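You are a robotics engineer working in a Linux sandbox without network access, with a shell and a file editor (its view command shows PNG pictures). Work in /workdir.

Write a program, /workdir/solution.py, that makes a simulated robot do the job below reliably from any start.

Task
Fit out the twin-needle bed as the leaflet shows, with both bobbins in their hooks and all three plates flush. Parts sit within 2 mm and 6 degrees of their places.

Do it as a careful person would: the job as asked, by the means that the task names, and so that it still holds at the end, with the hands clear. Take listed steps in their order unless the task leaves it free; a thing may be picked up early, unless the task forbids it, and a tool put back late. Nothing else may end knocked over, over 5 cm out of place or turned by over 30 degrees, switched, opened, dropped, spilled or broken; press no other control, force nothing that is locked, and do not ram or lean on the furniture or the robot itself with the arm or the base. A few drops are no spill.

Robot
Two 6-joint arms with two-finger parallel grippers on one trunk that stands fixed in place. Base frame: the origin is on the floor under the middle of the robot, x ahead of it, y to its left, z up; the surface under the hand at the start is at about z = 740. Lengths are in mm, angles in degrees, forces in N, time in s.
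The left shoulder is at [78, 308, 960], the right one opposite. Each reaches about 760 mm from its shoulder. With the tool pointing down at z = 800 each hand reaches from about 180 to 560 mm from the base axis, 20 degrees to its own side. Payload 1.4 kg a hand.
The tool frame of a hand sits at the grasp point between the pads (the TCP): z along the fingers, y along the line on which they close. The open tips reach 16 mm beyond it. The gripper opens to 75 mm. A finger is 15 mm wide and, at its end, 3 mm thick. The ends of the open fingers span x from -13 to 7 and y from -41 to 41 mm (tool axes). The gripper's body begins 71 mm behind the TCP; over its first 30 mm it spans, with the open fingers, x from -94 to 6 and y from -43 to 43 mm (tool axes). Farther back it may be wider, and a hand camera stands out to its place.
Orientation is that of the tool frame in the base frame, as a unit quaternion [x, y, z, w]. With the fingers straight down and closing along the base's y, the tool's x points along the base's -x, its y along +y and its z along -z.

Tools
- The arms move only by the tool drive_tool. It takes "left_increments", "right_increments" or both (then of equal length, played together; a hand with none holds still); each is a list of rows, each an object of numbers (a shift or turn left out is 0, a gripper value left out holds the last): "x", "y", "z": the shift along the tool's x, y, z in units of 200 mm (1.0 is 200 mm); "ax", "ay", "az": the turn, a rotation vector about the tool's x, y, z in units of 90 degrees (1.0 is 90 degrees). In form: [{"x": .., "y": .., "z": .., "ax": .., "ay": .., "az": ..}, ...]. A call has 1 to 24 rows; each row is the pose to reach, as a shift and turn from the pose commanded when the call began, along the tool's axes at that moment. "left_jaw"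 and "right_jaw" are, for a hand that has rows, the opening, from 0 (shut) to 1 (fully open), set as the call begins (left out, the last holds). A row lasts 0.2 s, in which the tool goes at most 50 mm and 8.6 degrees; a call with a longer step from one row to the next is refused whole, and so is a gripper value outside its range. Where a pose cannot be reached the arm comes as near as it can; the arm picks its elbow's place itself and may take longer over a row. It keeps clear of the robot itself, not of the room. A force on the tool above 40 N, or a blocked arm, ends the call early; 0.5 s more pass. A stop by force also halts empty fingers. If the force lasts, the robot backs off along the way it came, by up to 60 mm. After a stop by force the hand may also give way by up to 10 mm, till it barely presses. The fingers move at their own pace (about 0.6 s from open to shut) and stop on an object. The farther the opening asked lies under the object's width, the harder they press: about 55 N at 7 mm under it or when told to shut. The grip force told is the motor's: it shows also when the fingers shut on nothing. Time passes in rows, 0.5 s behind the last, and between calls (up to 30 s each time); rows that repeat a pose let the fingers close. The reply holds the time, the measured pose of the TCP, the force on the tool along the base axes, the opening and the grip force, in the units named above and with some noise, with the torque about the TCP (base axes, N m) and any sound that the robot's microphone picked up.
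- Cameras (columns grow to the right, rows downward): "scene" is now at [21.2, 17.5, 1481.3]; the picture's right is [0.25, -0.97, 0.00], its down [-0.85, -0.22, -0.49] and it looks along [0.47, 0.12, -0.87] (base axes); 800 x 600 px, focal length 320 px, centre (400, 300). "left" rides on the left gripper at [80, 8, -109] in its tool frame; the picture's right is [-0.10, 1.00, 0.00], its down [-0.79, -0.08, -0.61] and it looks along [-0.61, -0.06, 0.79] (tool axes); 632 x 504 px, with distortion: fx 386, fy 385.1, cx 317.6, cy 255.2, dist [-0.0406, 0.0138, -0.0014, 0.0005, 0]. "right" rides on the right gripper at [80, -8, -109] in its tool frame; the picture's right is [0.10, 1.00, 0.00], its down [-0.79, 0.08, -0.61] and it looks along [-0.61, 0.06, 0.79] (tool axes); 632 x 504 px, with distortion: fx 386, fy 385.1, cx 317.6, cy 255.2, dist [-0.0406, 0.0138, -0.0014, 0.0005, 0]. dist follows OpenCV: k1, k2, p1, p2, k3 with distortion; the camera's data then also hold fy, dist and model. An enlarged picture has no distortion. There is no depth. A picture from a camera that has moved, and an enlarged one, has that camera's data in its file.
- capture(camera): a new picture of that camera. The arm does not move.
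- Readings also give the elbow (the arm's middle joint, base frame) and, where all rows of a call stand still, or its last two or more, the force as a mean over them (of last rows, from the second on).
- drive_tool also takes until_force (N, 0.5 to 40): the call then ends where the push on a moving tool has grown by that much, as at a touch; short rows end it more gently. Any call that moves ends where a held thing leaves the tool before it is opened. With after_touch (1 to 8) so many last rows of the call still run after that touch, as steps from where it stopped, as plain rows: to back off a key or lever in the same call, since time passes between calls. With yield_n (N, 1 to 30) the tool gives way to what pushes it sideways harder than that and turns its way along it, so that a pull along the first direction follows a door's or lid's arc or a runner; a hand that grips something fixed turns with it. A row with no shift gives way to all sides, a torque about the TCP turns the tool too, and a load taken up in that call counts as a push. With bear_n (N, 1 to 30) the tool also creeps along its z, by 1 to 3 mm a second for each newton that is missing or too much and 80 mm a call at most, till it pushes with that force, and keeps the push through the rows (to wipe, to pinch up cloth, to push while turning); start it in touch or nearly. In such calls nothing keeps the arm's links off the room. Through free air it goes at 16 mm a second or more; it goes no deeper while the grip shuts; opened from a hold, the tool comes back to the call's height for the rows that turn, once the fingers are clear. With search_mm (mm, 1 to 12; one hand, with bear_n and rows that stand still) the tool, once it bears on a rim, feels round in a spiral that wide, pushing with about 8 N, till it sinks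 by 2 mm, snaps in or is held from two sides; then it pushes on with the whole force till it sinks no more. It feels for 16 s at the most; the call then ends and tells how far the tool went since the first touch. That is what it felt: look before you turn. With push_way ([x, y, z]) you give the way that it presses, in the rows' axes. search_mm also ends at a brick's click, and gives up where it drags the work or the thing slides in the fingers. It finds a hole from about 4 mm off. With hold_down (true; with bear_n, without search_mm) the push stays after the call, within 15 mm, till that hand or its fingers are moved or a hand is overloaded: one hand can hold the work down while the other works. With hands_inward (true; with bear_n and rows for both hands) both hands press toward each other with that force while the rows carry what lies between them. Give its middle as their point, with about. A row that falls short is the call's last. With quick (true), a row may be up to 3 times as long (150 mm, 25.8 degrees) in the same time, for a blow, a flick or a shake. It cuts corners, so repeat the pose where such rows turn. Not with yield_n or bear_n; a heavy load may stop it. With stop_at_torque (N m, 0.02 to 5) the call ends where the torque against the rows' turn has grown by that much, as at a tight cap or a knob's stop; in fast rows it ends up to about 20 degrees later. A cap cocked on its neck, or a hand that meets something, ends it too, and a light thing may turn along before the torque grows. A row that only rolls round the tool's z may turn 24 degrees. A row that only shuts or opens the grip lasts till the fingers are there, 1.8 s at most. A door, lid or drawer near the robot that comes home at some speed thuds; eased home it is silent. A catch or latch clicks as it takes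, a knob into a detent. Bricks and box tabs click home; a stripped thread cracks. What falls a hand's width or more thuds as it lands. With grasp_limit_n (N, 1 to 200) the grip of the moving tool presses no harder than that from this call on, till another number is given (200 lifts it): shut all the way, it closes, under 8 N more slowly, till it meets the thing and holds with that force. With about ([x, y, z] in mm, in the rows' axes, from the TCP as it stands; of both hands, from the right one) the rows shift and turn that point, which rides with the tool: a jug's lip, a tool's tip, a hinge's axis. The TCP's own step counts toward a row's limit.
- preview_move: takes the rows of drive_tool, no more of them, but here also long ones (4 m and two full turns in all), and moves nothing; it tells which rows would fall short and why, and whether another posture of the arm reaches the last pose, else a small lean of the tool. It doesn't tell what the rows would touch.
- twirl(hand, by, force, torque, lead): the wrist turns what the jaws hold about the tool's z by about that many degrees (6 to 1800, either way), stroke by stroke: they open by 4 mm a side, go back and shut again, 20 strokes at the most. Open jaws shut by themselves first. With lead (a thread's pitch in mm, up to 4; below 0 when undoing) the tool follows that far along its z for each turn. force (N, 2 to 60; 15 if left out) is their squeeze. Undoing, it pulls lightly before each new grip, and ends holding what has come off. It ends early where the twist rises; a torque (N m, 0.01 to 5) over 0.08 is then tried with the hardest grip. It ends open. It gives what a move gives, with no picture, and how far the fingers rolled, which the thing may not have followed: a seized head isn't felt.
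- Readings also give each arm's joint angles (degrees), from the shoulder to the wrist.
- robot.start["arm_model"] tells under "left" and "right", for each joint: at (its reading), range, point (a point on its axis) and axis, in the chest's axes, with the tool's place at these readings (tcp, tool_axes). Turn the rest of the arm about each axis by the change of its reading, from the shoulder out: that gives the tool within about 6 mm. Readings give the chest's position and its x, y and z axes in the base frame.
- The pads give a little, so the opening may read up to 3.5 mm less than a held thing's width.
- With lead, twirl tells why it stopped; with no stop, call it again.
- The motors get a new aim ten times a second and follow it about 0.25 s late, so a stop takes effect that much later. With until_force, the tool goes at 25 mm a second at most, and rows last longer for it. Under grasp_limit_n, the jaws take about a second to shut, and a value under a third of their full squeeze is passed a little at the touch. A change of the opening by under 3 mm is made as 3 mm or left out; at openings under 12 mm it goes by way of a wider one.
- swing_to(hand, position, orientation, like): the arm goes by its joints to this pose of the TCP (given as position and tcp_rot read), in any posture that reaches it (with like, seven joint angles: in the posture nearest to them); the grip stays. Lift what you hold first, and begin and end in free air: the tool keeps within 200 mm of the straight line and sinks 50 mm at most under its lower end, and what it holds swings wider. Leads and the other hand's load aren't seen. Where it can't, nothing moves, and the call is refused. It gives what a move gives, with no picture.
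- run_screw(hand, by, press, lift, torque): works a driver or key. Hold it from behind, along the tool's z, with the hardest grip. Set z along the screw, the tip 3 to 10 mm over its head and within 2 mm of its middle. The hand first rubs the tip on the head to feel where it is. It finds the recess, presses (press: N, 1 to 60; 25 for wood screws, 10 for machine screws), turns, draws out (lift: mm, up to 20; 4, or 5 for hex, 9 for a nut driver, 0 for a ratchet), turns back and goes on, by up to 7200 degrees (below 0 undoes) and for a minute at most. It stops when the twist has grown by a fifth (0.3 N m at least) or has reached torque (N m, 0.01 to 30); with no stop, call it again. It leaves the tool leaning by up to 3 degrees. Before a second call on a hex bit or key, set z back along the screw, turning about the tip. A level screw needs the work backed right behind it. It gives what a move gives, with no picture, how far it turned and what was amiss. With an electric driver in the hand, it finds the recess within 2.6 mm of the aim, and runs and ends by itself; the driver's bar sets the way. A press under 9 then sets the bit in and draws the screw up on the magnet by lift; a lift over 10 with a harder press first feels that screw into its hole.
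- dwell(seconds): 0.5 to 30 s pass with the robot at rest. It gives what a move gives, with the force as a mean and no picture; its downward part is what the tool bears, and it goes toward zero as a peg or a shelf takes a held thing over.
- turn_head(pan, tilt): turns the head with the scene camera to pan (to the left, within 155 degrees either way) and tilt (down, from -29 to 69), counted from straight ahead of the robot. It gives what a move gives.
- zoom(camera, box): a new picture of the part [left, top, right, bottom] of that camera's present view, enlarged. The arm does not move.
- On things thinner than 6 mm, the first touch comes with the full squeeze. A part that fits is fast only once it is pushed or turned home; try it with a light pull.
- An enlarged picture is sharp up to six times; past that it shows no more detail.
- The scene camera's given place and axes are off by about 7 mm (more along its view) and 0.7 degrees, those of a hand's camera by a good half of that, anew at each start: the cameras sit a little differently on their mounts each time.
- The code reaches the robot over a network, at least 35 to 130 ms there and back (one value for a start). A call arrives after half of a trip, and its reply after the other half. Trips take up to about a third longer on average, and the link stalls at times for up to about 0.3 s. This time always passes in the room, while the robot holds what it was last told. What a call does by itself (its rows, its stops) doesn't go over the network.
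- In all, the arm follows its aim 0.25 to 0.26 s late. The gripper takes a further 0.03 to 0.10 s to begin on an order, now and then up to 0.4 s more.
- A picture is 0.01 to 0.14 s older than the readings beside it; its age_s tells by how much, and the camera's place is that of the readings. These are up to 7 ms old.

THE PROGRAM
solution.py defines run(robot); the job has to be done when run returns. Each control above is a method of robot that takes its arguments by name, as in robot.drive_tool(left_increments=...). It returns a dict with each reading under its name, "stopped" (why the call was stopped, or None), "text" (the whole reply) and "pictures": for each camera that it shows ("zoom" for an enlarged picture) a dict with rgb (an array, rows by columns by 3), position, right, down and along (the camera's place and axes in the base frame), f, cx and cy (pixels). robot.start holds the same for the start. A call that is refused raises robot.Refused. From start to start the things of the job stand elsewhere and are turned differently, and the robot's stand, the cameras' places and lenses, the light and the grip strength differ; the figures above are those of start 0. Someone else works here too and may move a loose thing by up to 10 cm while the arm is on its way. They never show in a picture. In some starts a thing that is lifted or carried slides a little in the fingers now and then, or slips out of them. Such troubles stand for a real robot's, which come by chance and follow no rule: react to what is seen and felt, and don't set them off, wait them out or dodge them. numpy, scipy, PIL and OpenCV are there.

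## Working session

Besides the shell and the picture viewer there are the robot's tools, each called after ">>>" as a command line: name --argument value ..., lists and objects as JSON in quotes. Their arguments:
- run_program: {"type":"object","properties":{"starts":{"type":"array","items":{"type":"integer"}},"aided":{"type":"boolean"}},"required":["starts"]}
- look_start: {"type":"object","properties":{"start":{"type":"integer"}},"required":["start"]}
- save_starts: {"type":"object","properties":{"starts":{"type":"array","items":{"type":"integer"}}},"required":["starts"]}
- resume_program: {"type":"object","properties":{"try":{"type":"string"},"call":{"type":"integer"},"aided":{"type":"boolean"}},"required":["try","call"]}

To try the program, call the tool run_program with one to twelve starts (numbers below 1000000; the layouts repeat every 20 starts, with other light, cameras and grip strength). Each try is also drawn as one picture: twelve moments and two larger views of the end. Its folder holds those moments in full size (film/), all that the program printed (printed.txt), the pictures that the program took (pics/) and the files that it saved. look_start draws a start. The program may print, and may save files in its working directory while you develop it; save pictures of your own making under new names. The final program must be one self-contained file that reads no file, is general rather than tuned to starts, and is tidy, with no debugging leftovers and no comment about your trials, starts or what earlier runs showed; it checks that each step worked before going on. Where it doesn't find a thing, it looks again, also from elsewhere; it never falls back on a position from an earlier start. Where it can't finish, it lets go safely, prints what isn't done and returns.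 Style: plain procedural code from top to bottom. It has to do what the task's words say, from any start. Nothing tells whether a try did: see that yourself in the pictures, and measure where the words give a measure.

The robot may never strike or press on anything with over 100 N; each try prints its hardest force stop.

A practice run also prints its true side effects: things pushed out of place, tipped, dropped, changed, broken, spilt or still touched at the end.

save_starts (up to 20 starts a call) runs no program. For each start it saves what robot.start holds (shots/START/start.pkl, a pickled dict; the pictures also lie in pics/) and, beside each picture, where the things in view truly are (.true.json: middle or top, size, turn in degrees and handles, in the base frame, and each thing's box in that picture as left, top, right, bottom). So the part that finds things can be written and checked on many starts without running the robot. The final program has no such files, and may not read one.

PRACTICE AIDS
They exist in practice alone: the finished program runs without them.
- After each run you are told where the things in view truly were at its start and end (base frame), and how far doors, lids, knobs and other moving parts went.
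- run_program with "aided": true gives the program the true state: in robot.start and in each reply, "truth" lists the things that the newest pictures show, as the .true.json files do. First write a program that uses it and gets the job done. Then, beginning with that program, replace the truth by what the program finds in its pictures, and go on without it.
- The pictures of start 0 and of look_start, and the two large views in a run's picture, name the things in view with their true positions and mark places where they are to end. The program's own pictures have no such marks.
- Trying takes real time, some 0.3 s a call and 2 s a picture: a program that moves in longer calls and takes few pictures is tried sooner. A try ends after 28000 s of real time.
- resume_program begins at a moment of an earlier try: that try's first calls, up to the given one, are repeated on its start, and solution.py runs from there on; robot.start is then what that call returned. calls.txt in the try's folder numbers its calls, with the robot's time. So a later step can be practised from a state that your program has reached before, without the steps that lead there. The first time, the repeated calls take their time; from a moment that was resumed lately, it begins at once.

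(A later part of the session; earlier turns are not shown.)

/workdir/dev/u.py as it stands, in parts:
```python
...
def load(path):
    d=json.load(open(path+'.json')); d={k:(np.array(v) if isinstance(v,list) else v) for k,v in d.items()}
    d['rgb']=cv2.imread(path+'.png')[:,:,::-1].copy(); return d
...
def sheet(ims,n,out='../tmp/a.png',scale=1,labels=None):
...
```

View /workdir/tmp/b.png

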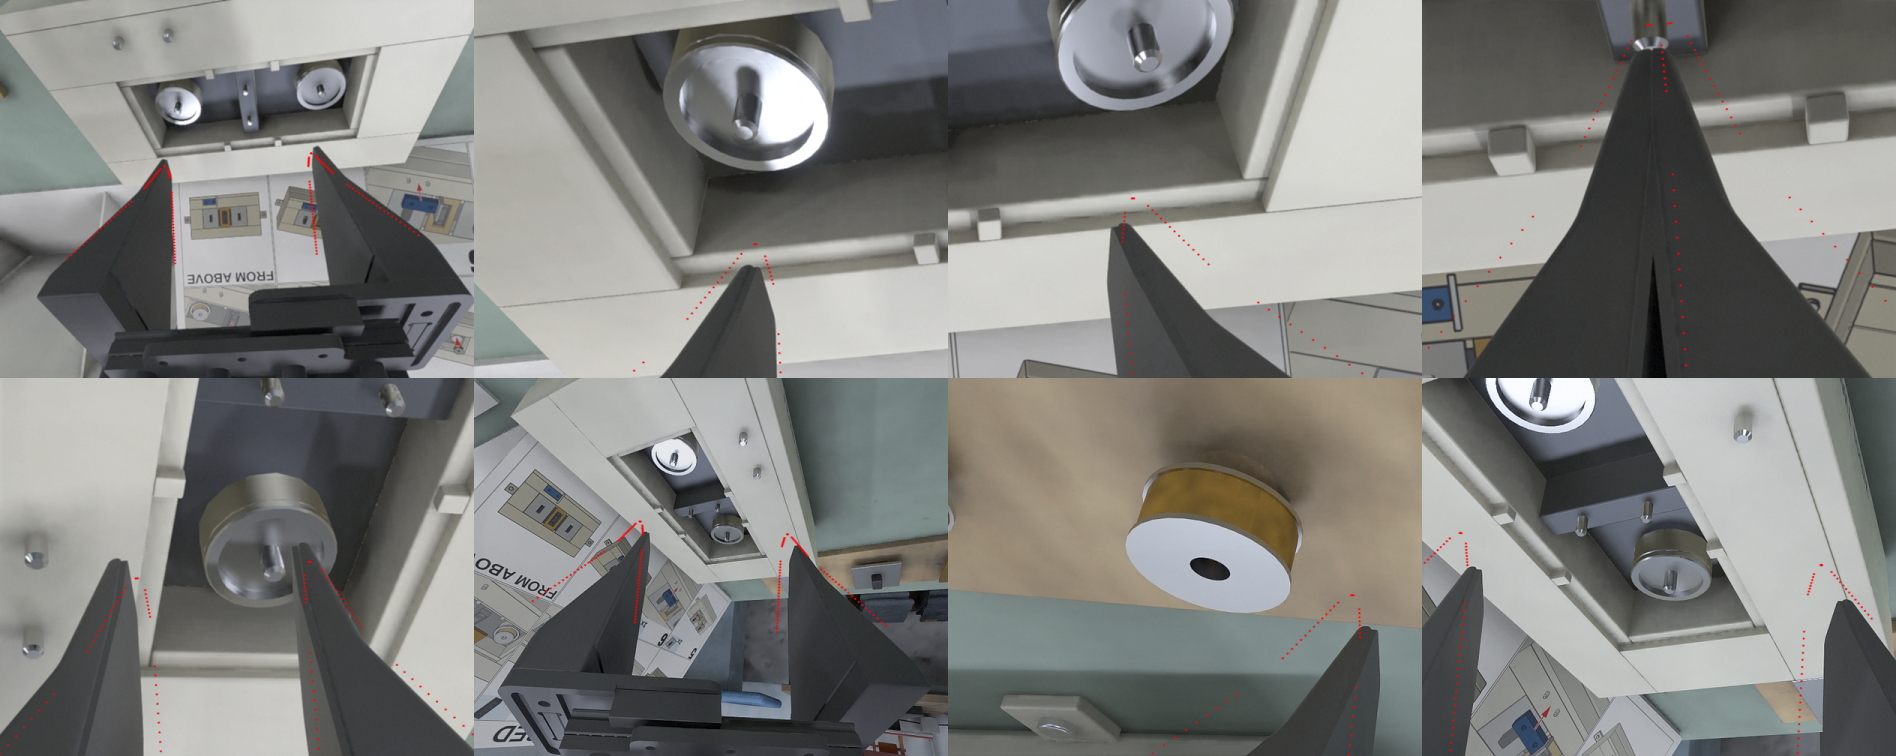

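```bash
cd /workdir; ls; ls dev src runs; cat src/a_geom.py; cat dev/u.py
```

```text
dev
pics
runs
shots
solution.py
src
start0
tmp
dev:
base0.py
bed.pkl
bedgeo.py
geo.py
geo2.py
ortho.py
t1.py
t2.py
t3.py
t4.py
u.py

runs:
002_start0
003_start0
004_start0
005_start0
005_start1
006_start0

src:
a_geom.py
"""Fits out the twin-needle bed: two bobbins, feed dog, throat plate, two covers, edge guide.

The head camera finds the bed and the parts.  The arms' readings are too coarse for the fits, so
each grasp and each seating is steered by the hand's own camera, in whose pictures edge models of
the fingers, the part and the bed are fitted.  Lengths are in mm and angles in degrees; a pose is
a 4 x 4 matrix.
"""
import cv2
import numpy as np
from scipy.ndimage import gaussian_filter1d
from scipy.spatial.transform import Rotation

X, Y, Z = np.eye(3)


# ---------------------------------------------------------------- poses

def turn(rotvec):
    return cv2.Rodrigues(np.radians(np.asarray(rotvec, float)))[0]


def turn_of(matrix):
    return Rotation.from_matrix(matrix[:3, :3]).as_rotvec(degrees=True)


def pose(rotation, position):
    result = np.eye(4)
    result[:3, :3], result[:3, 3] = rotation, position
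    return result


def level(position, yaw=0.0):
    return pose(turn(yaw * Z), position)


def inverse(frame):
    return pose(frame[:3, :3].T, -frame[:3, :3].T @ frame[:3, 3])


def apply(frame, points):
    return np.asarray(points, float) @ frame[:3, :3].T + frame[:3, 3]


def shifted(frame, by):
    return pose(frame[:3, :3], frame[:3, 3] + by)


def yaw_of(frame):
    return np.degrees(np.arctan2(frame[1, 0], frame[0, 0]))


def tilt_of(frame):
    return np.degrees(np.arccos(np.clip(frame[2, 2], -1, 1)))


def wrap(angle, period=360.0):
    return (angle + period / 2) % period - period / 2


def length(vectors):
    return np.linalg.norm(vectors, axis=-1)


def unit(vectors):
    return vectors / (length(vectors)[..., None] + 1e-12)


# ---------------------------------------------------------------- shapes
# An edge is a table of samples: point, normal of face one, normal of face two, rounding, look.
# The look tells how face one compares with what lies beyond the edge.  A solid is a table of
# planes (normal, offset) that bound a convex body.

ANY, LIGHTER, DARKER, SEAM = 0, 1, -1, 2


def straight(start, end, one, two, look=ANY, rounding=0.0, count=None):
    start, end = np.array(start, float), np.array(end, float)
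    count = count or max(2, int(1.6 * length(end - start) ** 0.7))
    points = start + np.outer((np.arange(count) + 1) / (count + 1), end - start)
    return np.hstack([points - rounding * (one + two), np.tile([*one, *two, rounding, look], (count, 1))])


def circle(centre, radius, one=Z, look=ANY, hole=False, count=24):
    angles = np.arange(count) * 2 * np.pi / count
    out = np.stack([np.cos(angles), np.sin(angles), 0 * angles], 1)
    return np.hstack([centre + radius * out, np.tile(one, (count, 1)), -out if hole else out,
                      np.tile([0, look], (count, 1))])


def box_edges(low, high, rounding, look=ANY, underside=True, count=None):
    corners, edges = np.array([low, high], float), []
    for along, first, second in ((0, 2, 1), (1, 2, 0), (2, 0, 1)):
        for i in (0, 1) if underside or along == 2 else (1,):
            for j in (0, 1):
                ends = corners.copy()
                ends[:, first], ends[:, second] = corners[i, first], corners[j, second]
                one, two = (2 * i - 1) * np.eye(3)[first], (2 * j - 1) * np.eye(3)[second]
                edges.append(straight(*ends, one, two, look, rounding, count))
    return np.vstack(edges)


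def box(corner, opposite):
    low, high = np.minimum(corner, opposite), np.maximum(corner, opposite)
    return np.vstack([np.column_stack([np.eye(3), high]), np.column_stack([-np.eye(3), -low])])


def cylinder(x, y, radius, bottom, top):
    out = circle(0, 1, count=20)[:, :3]
    return np.vstack([np.column_stack([out, 0.99 * radius + out @ [x, y, 0]]), [*Z, top], [*-Z, -bottom]])


def screened(points, eye, solids, margin):
    """Which points have one of the solids, grown by the margin, between them and the eye."""
    result = np.zeros(len(points), bool)
    for planes in solids:
        slope = (eye - points) @ planes[:, :3].T + 1e-9
        cross = (planes[:, 3] + margin - points @ planes[:, :3].T) / slope
        result |= np.where(slope < 0, cross, 0).max(1).clip(0) < np.where(slope > 0, cross, 1).min(1)
    return result


def outline(edges, eye):
    """Where the rounded edges appear from the eye, and which of them face it."""
    one, two = edges[:, 3:6], edges[:, 6:9]
    sight = unit(eye - edges[:, :3])
    a, b = (one * sight).sum(1, keepdims=True), (two * sight).sum(1, keepdims=True)
    bulge = unit(np.where((a > 0) & (b > 0), one + two, abs(b) * one + abs(a) * two))
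    return edges[:, :3] + edges[:, 9:10] * bulge, np.maximum(a, b)[:, 0] > 0.03
import numpy as np, cv2, json, pickle
np.set_printoptions(precision=2,suppress=True,linewidth=180)
def load(path):
    d=json.load(open(path+'.json')); d={k:(np.array(v) if isinstance(v,list) else v) for k,v in d.items()}
    d['rgb']=cv2.imread(path+'.png')[:,:,::-1].copy(); return d
def ray(p,u,v):
    return p['along']+p['right']*(u-p['cx'])/p['f']+p['down']*(v-p['cy'])/p.get('fy',p['f'])
def onz(p,u,v,z):
    r=ray(p,u,v); return p['position']+r*(z-p['position'][2])/r[2]
def sheet(ims,n,out='../tmp/a.png',scale=1,labels=None):
    T=[]
    h=max(i.shape[0] for i in ims);w=max(i.shape[1] for i in ims)
    for k,i in enumerate(ims):
        t=np.zeros((h,w,3),'u1'); t[:i.shape[0],:i.shape[1]]=i[:,:,::-1]
        t=cv2.resize(t,None,fx=scale,fy=scale,interpolation=cv2.INTER_AREA if scale<1 else cv2.INTER_CUBIC)
        if labels is not None: cv2.putText(t,str(labels[k]),(4,18),0,0.6,(0,0,255),2)
        T.append(t)
    while len(T)%n: T.append(T[0]*0)
    cv2.imwrite(out,np.vstack([np.hstack(T[i:i+n]) for i in range(0,len(T),n)]))
```

```bash
cd /workdir; cat dev/base0.py; cat dev/geo.py; cat dev/geo2.py; cat dev/bedgeo.py
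```

```text
import numpy as np, pickle
from scipy.spatial.transform import Rotation as Rot
np.set_printoptions(precision=2,suppress=True,linewidth=180)
def pose(R,p):
    T=np.eye(4);T[:3,:3]=R;T[:3,3]=p;return T
def rv(v): return Rot.from_rotvec(np.asarray(v,float),degrees=True).as_matrix()
def vec(R): return Rot.from_matrix(R[:3,:3]).as_rotvec(degrees=True)
def att(h,t): return rv([0,0,h])@rv([0,-t,0])@np.diag([-1.,1,-1])
def ik(hand,T):
    R=T[:3,:3];W=T[:3,3]-R@[44,0,166.3]-[60,300 if hand=='left' else -300,960]
    a=np.arctan2(W[1],W[0]); e=np.array([np.cos(a),np.sin(a),0]); n=np.array([-e[1],e[0],0])
    z=R[:,2]; u=z-n*(z@n); u/=np.linalg.norm(u)
    P=W-74*u; r=P@e-20;h=P[2];d=np.hypot(r,h)
    c=(d*d-264**2-252.2**2)/(2*264*252.2); b=np.arccos(np.clip(c,-1,1))
    q2=np.arctan2(r,h)-np.arctan2(252.2*np.sin(b),264+252.2*np.cos(b))
    q4=np.arctan2(u@e,u[2])%(2*np.pi)-q2-b
    k=np.cross(n,u); q6=np.arctan2(np.cross(k,R[:,0])@z,k@R[:,0])
    return np.degrees([a,q2,b+np.radians(13.8),q4,np.arcsin(z@n),q6]),516.2-d
class Rig:
    def __init__(s,robot):
        s.robot=robot;s.r=robot.start;s.cmd={h:s.read(h) for h in('left','right')};s.log=[];s.n=0
    def read(s,h): return pose(Rot.from_quat(s.r[h+'_tcp_rot']).as_matrix(),s.r[h+'_position'])
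    def rows(s,h,Ts,**k):
        C=np.linalg.inv(s.cmd[h]);rows=[]
        for T in Ts:
            D=C@T; rows.append(dict(zip(('x','y','z','ax','ay','az'),map(float,[*D[:3,3]/200,*vec(D)/90]))))
        s.r=s.robot.drive_tool(**{h+'_increments':rows},**k); s.cmd[h]=Ts[-1].copy()
        if s.r['stopped']: print('STOP',s.r['stopped'])
    def go(s,h,T,step=35,hold=0,**k):
        A=s.cmd[h].copy();w=vec(T[:3,:3]@A[:3,:3].T);d=T[:3,3]-A[:3,3]
        n=int(max(np.linalg.norm(d)/step,np.linalg.norm(w)/8))+1
        Ts=[pose(rv(w*i/n)@A[:3,:3],A[:3,3]+d*i/n) for i in range(1,n+1)]+[T]*hold
        for i in range(0,len(Ts),24): s.rows(h,Ts[i:i+24],**k)
        s.show(h)
    def show(s,h):
        M=s.read(h);T=s.cmd[h]
        print(h,'t',s.r['time'],'cmd',T[:3,3],'err',M[:3,3]-T[:3,3],vec(M[:3,:3]@T[:3,:3].T),'F',s.r[h+'_force'],'q',s.r[h+'_joint angles'],list(s.r['pictures']))
    def shot(s,cam,box=None,tag=''):
        r=s.robot.zoom(camera=cam,box=box) if box is not None else s.robot.capture(camera=cam)
        p=r['pictures']['zoom' if box is not None else cam]
        s.log.append(dict(p,cam=cam,box=box,tag=tag,read={h:s.read(h) for h in s.cmd},cmd={h:s.cmd[h].copy() for h in s.cmd},r={k:v for k,v in s.r.items() if k not in('pictures','text')},truth=r.get('truth')))
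        return r
    def save(s): pickle.dump(s.log,open('log.pkl','wb'))
def fk(hand,q):
    a,b,c,d,e,f=q
    R=rv([0,0,a]);p=np.array([60,300 if hand=='left' else -300,960.])+R@[20,0,0]
    R=R@rv([0,b,0]);p=p+R@[0,0,264]
    R=R@rv([0,c-13.8,0]);p=p+R@[0,0,252.2]
    R=R@rv([0,d,0]);p=p+R@[0,0,74]
    R=R@rv([-e,0,0])@rv([0,0,f])
    return pose(R,p+R@[44,0,166.3])
def joints(r,h):
    J=np.array(r[h+'_joint angles'])[[0,1,3,4,5,6]]
    return J*[-1,1,1,1,1,-1]+[0,0,.04,13.76,-90,0] if h=='left' else J*[1,1,1,1,-1,1]+[0,0,.04,13.76,90,0]
"""offline geometry measurement"""
from u import *
from base0 import pose,rv,vec
from scipy.optimize import least_squares
from scipy.ndimage import gaussian_filter1d
def seg(a,b,side,kind,n):
    a=np.array(a,float);b=np.array(b,float);t=(np.arange(n)+.5)/n;d=(b-a)/np.linalg.norm(b-a)
    return np.hstack([a+np.outer(t,b-a),np.tile([*d,*side,kind],(n,1))])
def ring(c,r,kind,n=24):
    t=np.arange(n)*2*np.pi/n;e=np.stack([np.cos(t),np.sin(t),0*t],1)
    return np.hstack([c+r*e,np.cross([0,0,1],e),-e,np.full((n,1),kind)])
def box(x0,x1,y0,y1,z0,z1):
    x0,x1=sorted((x0,x1));y0,y1=sorted((y0,y1))
    return np.array([[1,0,0,x1],[-1,0,0,-x0],[0,1,0,y1],[0,-1,0,-y0],[0,0,1,z1],[0,0,-1,-z0]],float)
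def cyl(x,y,r,z0,z1):
    t=np.arange(24)*np.pi/12
    return np.vstack([np.stack([np.cos(t),np.sin(t),0*t,r*.995+x*np.cos(t)+y*np.sin(t)],1),[0,0,1,z1],[0,0,-1,-z0]])
def hidden(P,eye,solids,grow=-0.15):
    h=np.zeros(len(P),bool)
    for S in solids:
        a=P@S[:,:3].T-S[:,3]-grow;d=(eye-P)@S[:,:3].T;d[abs(d)<1e-9]=1e-9;t=-a/d
        h|=np.maximum(np.where(d<0,t,0).max(1),0)<np.where(d>0,t,1).min(1)
    return h
def proj(p,T,P):
    Q=P@T[:3,:3].T+T[:3,3];return Q[:,:2]/np.maximum(Q[:,2:],1)*p['f']+[p['cx']-.5,p['cy']-.5]
def cam(p): return pose(Rot.from_matrix(np.stack([p['right'],p['down'],p['along']],1)).as_matrix(),p['position'])
from base0 import Rot
def measure(p,T,E,solids,R,extra=None):
    if 'g' not in p: p['g']=np.sqrt(cv2.GaussianBlur(p['rgb'].astype('f4'),(0,0),.6)+4)
    uv=proj(p,T,E[:,:3]);t=proj(p,T,E[:,:3]+E[:,3:6]*.1)-uv;t/=np.linalg.norm(t,axis=1)[:,None]+1e-9;n=t[:,::-1]*[1,-1]
    n*=np.sign(((proj(p,T,E[:,:3]+E[:,6:9]*.1)-uv)*n).sum(1)+1e-12)[:,None]
    H,W=p['rgb'].shape[:2];eye=np.linalg.inv(T)[:3,3]
    ok=(uv>R+2).all(1)&(uv<[W-R-2,H-R-2]).all(1)&~hidden(E[:,:3],eye,solids)
    if extra is not None: ok&=~extra(p,T,E[:,:3])
    i=np.flatnonzero(ok);k=np.arange(-R-3,R+3.01,.5)
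    if not len(i): return i,uv[i],n[i]
    pr=0
    for s in(-2,-1,0,1,2):
        X=(uv[i,None]+n[i,None]*k[:,None]+t[i,None]*s).astype('f4');pr=pr+cv2.remap(p['g'],X[...,0],X[...,1],cv2.INTER_CUBIC)/5
    g=gaussian_filter1d(pr,1.4,1,order=1)*2;l=gaussian_filter1d(pr.mean(2),2,1,order=2)*10
    K=E[i,9:10];s=np.where(K==2,l,np.where(K==0,np.sqrt((g**2).mean(2)),g.mean(2)*K))[:,6:-6];k=k[6:-6]
    j=s.argmax(1);good=(j>0)&(j<len(k)-1)&(s.max(1)>0.07);j=j.clip(1,len(k)-2);r=np.arange(len(i))
    a,b,c=s[r,j-1],s[r,j],s[r,j+1];o=k[j]+.25*(a-c)/(a-2*b+c-1e-9)
    return i[good],(uv[i]+n[i]*o[:,None])[good],n[i][good]
def nudge(T,x): return T@pose(rv(x[3:]),x[:3])
def bundle(model,par,free,groups,Ts,rounds=(3,2,1,.8),extra=None,verbose=True):
    for mm in rounds:
        obs=[]
        for gi,(G,T) in enumerate(zip(groups,Ts)):
            E,S=model(par,np.linalg.inv(T)[:3,3])
            for p in G: obs.append((gi,p,*measure(p,T,E,S,max(2,int(mm*p['f']/np.linalg.norm(T[:3,3]))),extra)))
        def res(x):
            q=dict(par);q.update({k:par[k]+v for k,v in zip(free,x)});out=[x[:len(free)]*.2]
            TT=[nudge(T,x[len(free)+6*g:][:6]) for g,T in enumerate(Ts)];EE=[model(q,np.linalg.inv(T)[:3,3])[0] for T in Ts]
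            for gi,p,i,uv,n in obs: out.append(((proj(p,TT[gi],EE[gi][i,:3])-uv)*n).sum(1))
            return np.concatenate(out+[x[len(free):]*.01])
        x=np.zeros(len(free)+6*len(Ts));r0=res(x);J=np.stack([(res(x+e*.01)-r0)/.01 for e in np.eye(len(x))],1)
        for it in range(15):
            r=r0+J@x;c=max(.5,mm*2*.7**it);w=1/(1+(r/c)**2);H=J.T@(J*w[:,None]);x=x-np.linalg.solve(H,J.T@(w*r))
        for k,v in zip(free,x): par[k]+=v
        Ts=[nudge(T,x[len(free)+6*g:][:6]) for g,T in enumerate(Ts)]
    if verbose: print('med',np.median(abs(r)),len(r),{k:round(float(par[k]),2) for k in free})
    return Ts
def draw(p,T,E,S,z=2,extra=None):
    im=cv2.resize((255*(p['rgb']/255.)**.75).astype('u1'),None,fx=z,fy=z,interpolation=cv2.INTER_CUBIC)
    v=~hidden(E[:,:3],np.linalg.inv(T)[:3,3],S)
    if extra is not None: v&=~extra(p,T,E[:,:3])
    for q in (proj(p,T,E[v,:3])+.5)*z-.5:
        if abs(q).max()<5000: cv2.circle(im,(int(q[0]*8),int(q[1]*8)),6,(255,0,0),-1,cv2.LINE_AA,3)
    return im
def fingers(p,T,P):
    if p.get('cam','scene')=='scene': return np.zeros(len(P),bool)
    X=np.linalg.inv(p['read'][p['cam']])@cam(p);M=X@T;w=p['r'][p['cam']+'_width']/2
    S=[np.array([[1,0,0,7],[0,0,1,16],[0,-s,0,-w],[0,s*.94,.34,.94*(w+3)+.34*16],[-.72,0,.69,13]]) for s in(1,-1)]+[box(-94,8,-70,70,-200,-58)]
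    return hidden(P@M[:3,:3].T+M[:3,3],X[:3,3],S,3)
def sil(x,y,r,z0,z1,eye,n=4):
    d=eye[:2]-[x,y];a=np.arctan2(d[1],d[0]);b=np.arccos(r/np.linalg.norm(d));out=[]
    for t in(a+b,a-b):
        e=np.array([np.cos(t),np.sin(t),0]);out.append(seg([x,y,z0]+r*e,[x,y,z1]+r*e,-e,0,n))
    return np.vstack(out)
def pnp(p,P,uv):
    K=np.array([[p['f'],0,p['cx']],[0,p['f'],p['cy']],[0,0,1]]);_,r,t=cv2.solvePnP(np.array(P,float),np.array(uv,float),K,None,flags=cv2.SOLVEPNP_SQPNP)
    return pose(cv2.Rodrigues(r)[0],t[:,0])
import sys; sys.path.insert(0,'../src')
import geo
from geo import bundle,draw,pnp,cam,proj,fingers,sheet,pickle,load,cv2
from a_geom import *
def conv(edges,solids,eye):
    E=np.vstack(edges);P,f=outline(E,eye);P=P.copy();P[~f]=eye+[0,0,1e4]
    return np.hstack([P,np.cross(E[:,3:6],E[:,6:9]),-E[:,6:9],E[:,10:]]),solids
def m_plate(q,eye):
    a,b,h,r,wa,wb=[q[k] for k in('a','b','h','r','wa','wb')]
    E=[box_edges([-a,-b,0],[a,b,h],r,count=20)];S=[]
    for s in(1,-1):
        for z,n in((h,Z),(0,-Z)): E+=[straight([-wa,s*wb,z],[wa,s*wb,z],n,-s*Y,0,r,20),straight([s*wa,-wb,z],[s*wa,wb,z],n,-s*X,0,r,10)]
        S+=[box([-a+.2,s*(wb+.2),.2],[a-.2,s*(b-.2),h-.2]),box([s*(wa+.2),-b+.2,.2],[s*(a-.2),b-.2,h-.2])]
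    return conv(E,S,eye)
def sb(l,h,r): return box(np.array(l)+r*.5+.05,np.array(h)-r*.5-.05)
def m_cover(q,eye):
    a,b,h,r,ha,hb,hh,hr=[q[k] for k in('a','b','h','r','ha','hb','hh','hr')]
    return conv([box_edges([-a,-b,0],[a,b,h],r,count=20),box_edges([-ha,-hb,q['h0']],[ha,hb,hh],hr,count=5)],[sb([-a,-b,0],[a,b,h],r),sb([-ha,-hb,h],[ha,hb,hh],hr)],eye)
def m_bob(q,eye):
    R,h,t,r,w=[q[k] for k in('R','h','t','r','w')]
    return conv([circle([0,0,h],R,count=60),circle([0,0,h],r,hole=True),circle([0,0,h-t],R,-Z,count=60),circle([0,0,t],R,count=60),circle([0,0,0],R,-Z,count=60),circle([0,0,t],w,hole=True,count=60)],[cylinder(0,0,w,0,h),cylinder(0,0,R,h-t,h)],eye)
def m_dog(q,eye):
    a,b,h,r,hx,hr=[q[k] for k in('a','b','h','r','hx','hr')]
    return conv([box_edges([-a,-b,0],[a,b,h],r,count=14)]+[circle([s*hx,0,h],hr,hole=True,look=1) for s in(1,-1)],[sb([-a,-b,0],[a,b,h],r)],eye)
def m_guide(q,eye):
    a,b,h,r,hx,hr,f0,f1,fb,fh,fr=[q[k] for k in('a','b','h','r','hx','hr','f0','f1','fb','fh','fr')]
    return conv([box_edges([-a,-b,0],[f0,b,h],r,count=14),box_edges([f0,-fb,0],[f1,fb,fh],fr,count=14)]+[circle([s*hx,0,h],hr,hole=True,look=1) for s in(1,-1)],[sb([-a,-b,0],[f0,b,h],r),sb([f0,-fb,0],[f1,fb,fh],fr)],eye)
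from geo import *
par=dict(a=35.4,b=80,la=31,lb=75,ld=4,xf=-79,xb=71,Y=125,gr=-71,s0=17.5,s1=22.5,sx=31,bw=6,bz=-10,fz=-32,hy=52,hx=0,hr=17,hi=14,hz=-16,hf=-19,hp=-11,hpr=2.5,dx=14,dz=-3,dr=2.2,gx=-60,gy0=-36,gy1=-64,gz=7,gpr=2.5,H=55,sa=35.4,t1=1.6,t2=1.3,t3=1.5)
par.update(a=35.5,b=79.5,la=29,lb=74,xf=-80,xb=70,gr=-70,sx=29,fz=-30,gx=-59,hp=-10.5)
def model(q,eye):
    globals().update(q);E=[];S=[]
    for s in(1,-1):
        E+=[seg([xf+3,s*Y,0],[xb-3,s*Y,0],[0,-s,0],1,30),seg([-a+2,s*b,0],[a-2,s*b,0],[0,s,0],1,20),seg([-la+2,s*lb,-ld],[la-2,s*lb,-ld],[0,s,0],1,20)]
        E+=[seg([-la+2,s*b,-ld],[la-2,s*b,-ld],[0,-s,0],1,20)]
        S+=[box(s*a,s*70,-Y,Y,-H,0),box(-a-1,a+1,s*b,s*Y,-H,0),box(s*la,s*50,-b,b,-H,-ld),box(-a,a,s*lb,s*100,-H,-ld),cyl(hx,s*hy,hr,fz,hf)]
        E+=[seg([s*la,-bw+1,bz],[s*la,bw-1,bz],[-s,0,0],0,5),seg([-la+2,s*bw,bz],[la-2,s*bw,bz],[0,-s,0],0,15)]
        E+=[ring([hx,s*hy,hz],hr,1),ring([hx,s*hy,hz],hi,0),ring([hx,s*hy,hf],hi,0)[[0,1,2,22,23]],ring([hx,s*hy,hp],t1,0,10),ring([s*dx,0,dz],t2,0,10),sil(hx,s*hy,hpr,hf+1,hp-2,eye),sil(s*dx,0,dr,bz+1,dz-2,eye)]
        gy=gy0 if s>0 else gy1
        E+=[ring([gx,gy,gz],t3,0,10),sil(gx,gy,gpr,1,gz-2,eye),ring([gx,gy,0],gpr,0,12)[4:9]]
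        for r in(1,-1):
            for y0,y1,n in((0,s0-1,6),(s1+1,lb-1,18)):
                E+=[seg([s*a,r*y0,0],[s*a,r*y1,0],[s,0,0],1,n),seg([s*la,r*y0,-ld],[s*la,r*y1,-ld],[s,0,0],1,n),seg([s*a,r*y0,-ld],[s*a,r*y1,-ld],[-s,0,0],1,n)]
            E+=[seg([s*sa,r*(b+3),0],[s*sa,r*(Y-3),0],[s,0,0],2,20),seg([s*la,r*10,fz],[s*la,r*70,fz],[-s,0,0],-1,15)]
            E+=[seg([s*(sx+.5),r*s0,0],[s*(a-.5),r*s0,0],[0,r,0],1,4),seg([s*(sx+.5),r*s1,0],[s*(a-.5),r*s1,0],[0,-r,0],1,4),seg([s*sx,r*(s0+.5),0],[s*sx,r*(s1-.5),0],[s,0,0],1,4)]
            S+=[box(s*sx,s*40,r*s0,r*s1,-5,0)]
    E+=[seg([xf,-Y+3,0],[xf,Y-3,0],[1,0,0],1,40),seg([xb,-Y+3,0],[xb,Y-3,0],[-1,0,0],0,40),seg([gr,-Y+3,0],[gr,Y-3,0],[1,0,0],2,40),seg([xf,-Y+9,-H],[xf,Y-9,-H],[0,0,1],1,20)]
    S+=[box(xf,-40,-Y,Y,-H,0),box(-la,la,-bw,bw,fz,bz)]
    return np.vstack(E),S
if __name__=='__main__':
    L=pickle.load(open('../runs/003_start0/log.pkl','rb'))
    groups=[L[11:15],L[16:20],L[21:23],L[24:26],L[39:41],[load('../runs/002_start0/pics/006_zoom')]]
    X=[[-59,-36,7],[-59,-64,7],[70,-125,0]];C=[[-35.4,-80,0],[-35.4,80,0],[35.4,80,0],[35.4,-80,0]]
    Ts=[pnp(L[11],C+X,[(159,110),(507,62),(477,181),(206,209),(224,48),(157,60),(150,248)]),pnp(L[16],C+X,[(120,118),(521,66),(481,193),(181,222),(195,51),(118,64),(130,252)]),pnp(L[21],C,[(71,177),(554,117),(485,219),(168,250)]),
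        pnp(L[24],[C[0],C[3],[-33,20,0],[33,20,0],[33,-20,0],[0,52,-11]],[(291,256),(388,263),(313,101),(442,118),(419,184),(398,15)]),
        pnp(L[39],C,[(292,66),(387,233),(311,249),(177,106)]),pnp(groups[5][0],C,[(578,343),(190,260),(235,128),(610,206)])]
    Ts=bundle(model,par,[],groups,Ts,(2,1.5),fingers)
    Ts=bundle(model,par,[k for k in par if k!='Y'],groups,Ts,(1.5,1.2,1,.8,.7,.6),fingers)
    for G,T in zip(groups,Ts): B=cam(G[0])@T;print(B[:3,3],vec(B))
    pickle.dump((par,Ts),open('bed.pkl','wb'))
    sheet([draw(p,Ts[g],*model(par,np.linalg.inv(Ts[g])[:3,3]),1,fingers) for g,p in[(1,L[17]),(1,L[18]),(0,L[14]),(2,L[21]),(3,L[25]),(4,L[40])]],3)
```

View /workdir/start0/pics/000_scene.png

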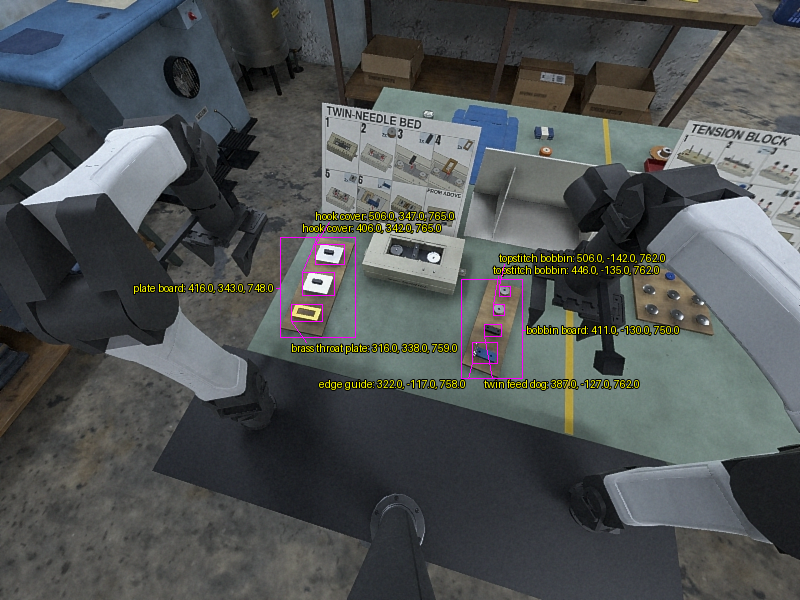

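```bash
cd /workdir/dev; cat t4.py; cat > /tmp/v.py <<'E'
import sys; sys.path.insert(0,'/workdir/dev')
from u import *
L=pickle.load(open('../runs/003_start0/log.pkl','rb'))
ids=[2,5,11,21,22,24,28,31,32,39,43,46]
sheet([L[i]['rgb'] for i in ids],4,scale=.75,labels=ids)
for i,p in enumerate(L): print(i,p['cam'],p['box'],p['tag'],round(p['f']),p['r'].get(p['cam']+'_width'))
E
python /tmp/v.py
```

```text
from geo2 import *
def m_f(q,eye,w=None):
    w=q['w'] if w is None else w;E=[]
    for s in(1,-1):
        def add(a,b,side,n):
            f=lambda p:[p[0],s*(p[1]+w),p[2]];E.append(geo.seg(f(a),f(b),np.array(side)*[1,s,1],-1,n))
        add([7,q['t0'],14],[7,q['t1'],-4],[0,-1,0],14);add([7,q['t2'],-12],[7,q['t3'],-45],[0,-1,0],20)
        add([5,q['p0'],16],[-1,q['p1'],16],[0,1,0],8);add([q['x0'],0,12],[q['x1'],0,-15],[0,1,0],25)
        add([7,q['t0']*.3,q['ze']],[7,q['t0']*.5,q['ze']],[0,0,-1],3)
    return np.vstack(E),[]
if __name__=='__main__':
  L=pickle.load(open('../runs/003_start0/log.pkl','rb'))
  par=dict(w=37.5,t0=2.5,t1=7,t2=10,t3=25,p0=0,p1=0,x0=-7,x1=-36,ze=16)
  XL=pose(turn([-28.48,-31.41,91.78]),[80.3,7.1,-109.1])
  for h in('left','right'):
    A=[]
    for s in range(20):
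        d=pickle.load(open(f'../shots/{s}/start.pkl','rb'));T=inverse(pose(Rotation.from_quat(d[h+'_tcp_rot']).as_matrix(),d[h+'_position']))@cam(d['pictures'][h]);A.append([*T[:3,3],*turn_of(T)])
    print(np.mean(A,0),np.std(A,0))
  ims=[]
  for i in (11,17,19,22,25,39,35,40):
    p=L[i];T=inverse(cam(p))@p['read'][p['cam']];print(p['r'][p['cam']+'_width'])
    ims.append(draw(p,T,*m_f(par,None,p['r'][p['cam']+'_width']/2),1))
  sheet(ims,4,'../tmp/b.png',.75)
0 left [0, 0, 632, 504]  374 75.0
1 left None plate 386 75.0
2 left [200, 0, 440, 190] plate 1000 75.0
3 left [200, 120, 440, 310] plate 1009 75.0
4 left None cover 386 75.0
5 left [0, 0, 632, 504] cover 374 75.0
6 left [200, 90, 440, 280] cover 1007 75.0
7 left None plate 386 75.0
8 left [0, 0, 632, 504] plate 374 75.0
9 left [200, 90, 440, 280] plate 1007 75.0
10 left None bed 386 75.0
11 left [0, 0, 632, 504] bed 374 75.0
12 left [130, 90, 330, 250] bed 1197 75.0
13 left [230, 90, 430, 250] bed 1204 75.0
14 left [330, 90, 530, 250] bed 1196 75.0
15 left None bed 386 75.0
16 left [0, 0, 632, 504] bed 374 75.0
17 left [100, 100, 300, 260] bed 1195 75.0
18 left [230, 100, 430, 260] bed 1205 75.0
19 left [350, 100, 550, 260] bed 1195 75.0
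20 left None bed 386 0.0
21 left [0, 0, 632, 504] bed 374 0.0
22 left [260, 190, 380, 290] bed 1939 0.0
23 left None bed 386 26.0
24 left [0, 0, 632, 504] bed 374 26.0
25 left [230, 130, 430, 290] bed 1207 26.0
26 right None guide 386 75.0
27 right [0, 0, 632, 504] guide 374 75.0
28 right [230, 60, 430, 220] guide 1199 75.0
29 right None dog 386 75.0
30 right [0, 0, 632, 504] dog 374 75.0
31 right [230, 60, 430, 220] dog 1199 75.0
32 right [230, 170, 430, 330] dog 1208 75.0
33 right None dog 386 75.0
34 right [0, 0, 632, 504] dog 374 75.0
35 right [50, 100, 250, 260] dog 1186 75.0
36 right [230, 100, 430, 260] dog 1205 75.0
37 right [400, 100, 600, 260] dog 1187 75.0
38 right None bed 386 75.0
39 right [0, 0, 632, 504] bed 374 75.0
40 right [200, 100, 460, 310] bed 917 75.0
41 right None grip 386 75.0
42 right [0, 0, 632, 504] grip 374 75.0
43 right [220, 150, 460, 340] grip 1010 75.0
44 right None grip 386 75.0
45 right [0, 0, 632, 504] grip 374 75.0
46 right [220, 150, 460, 340] grip 1010 75.0
```

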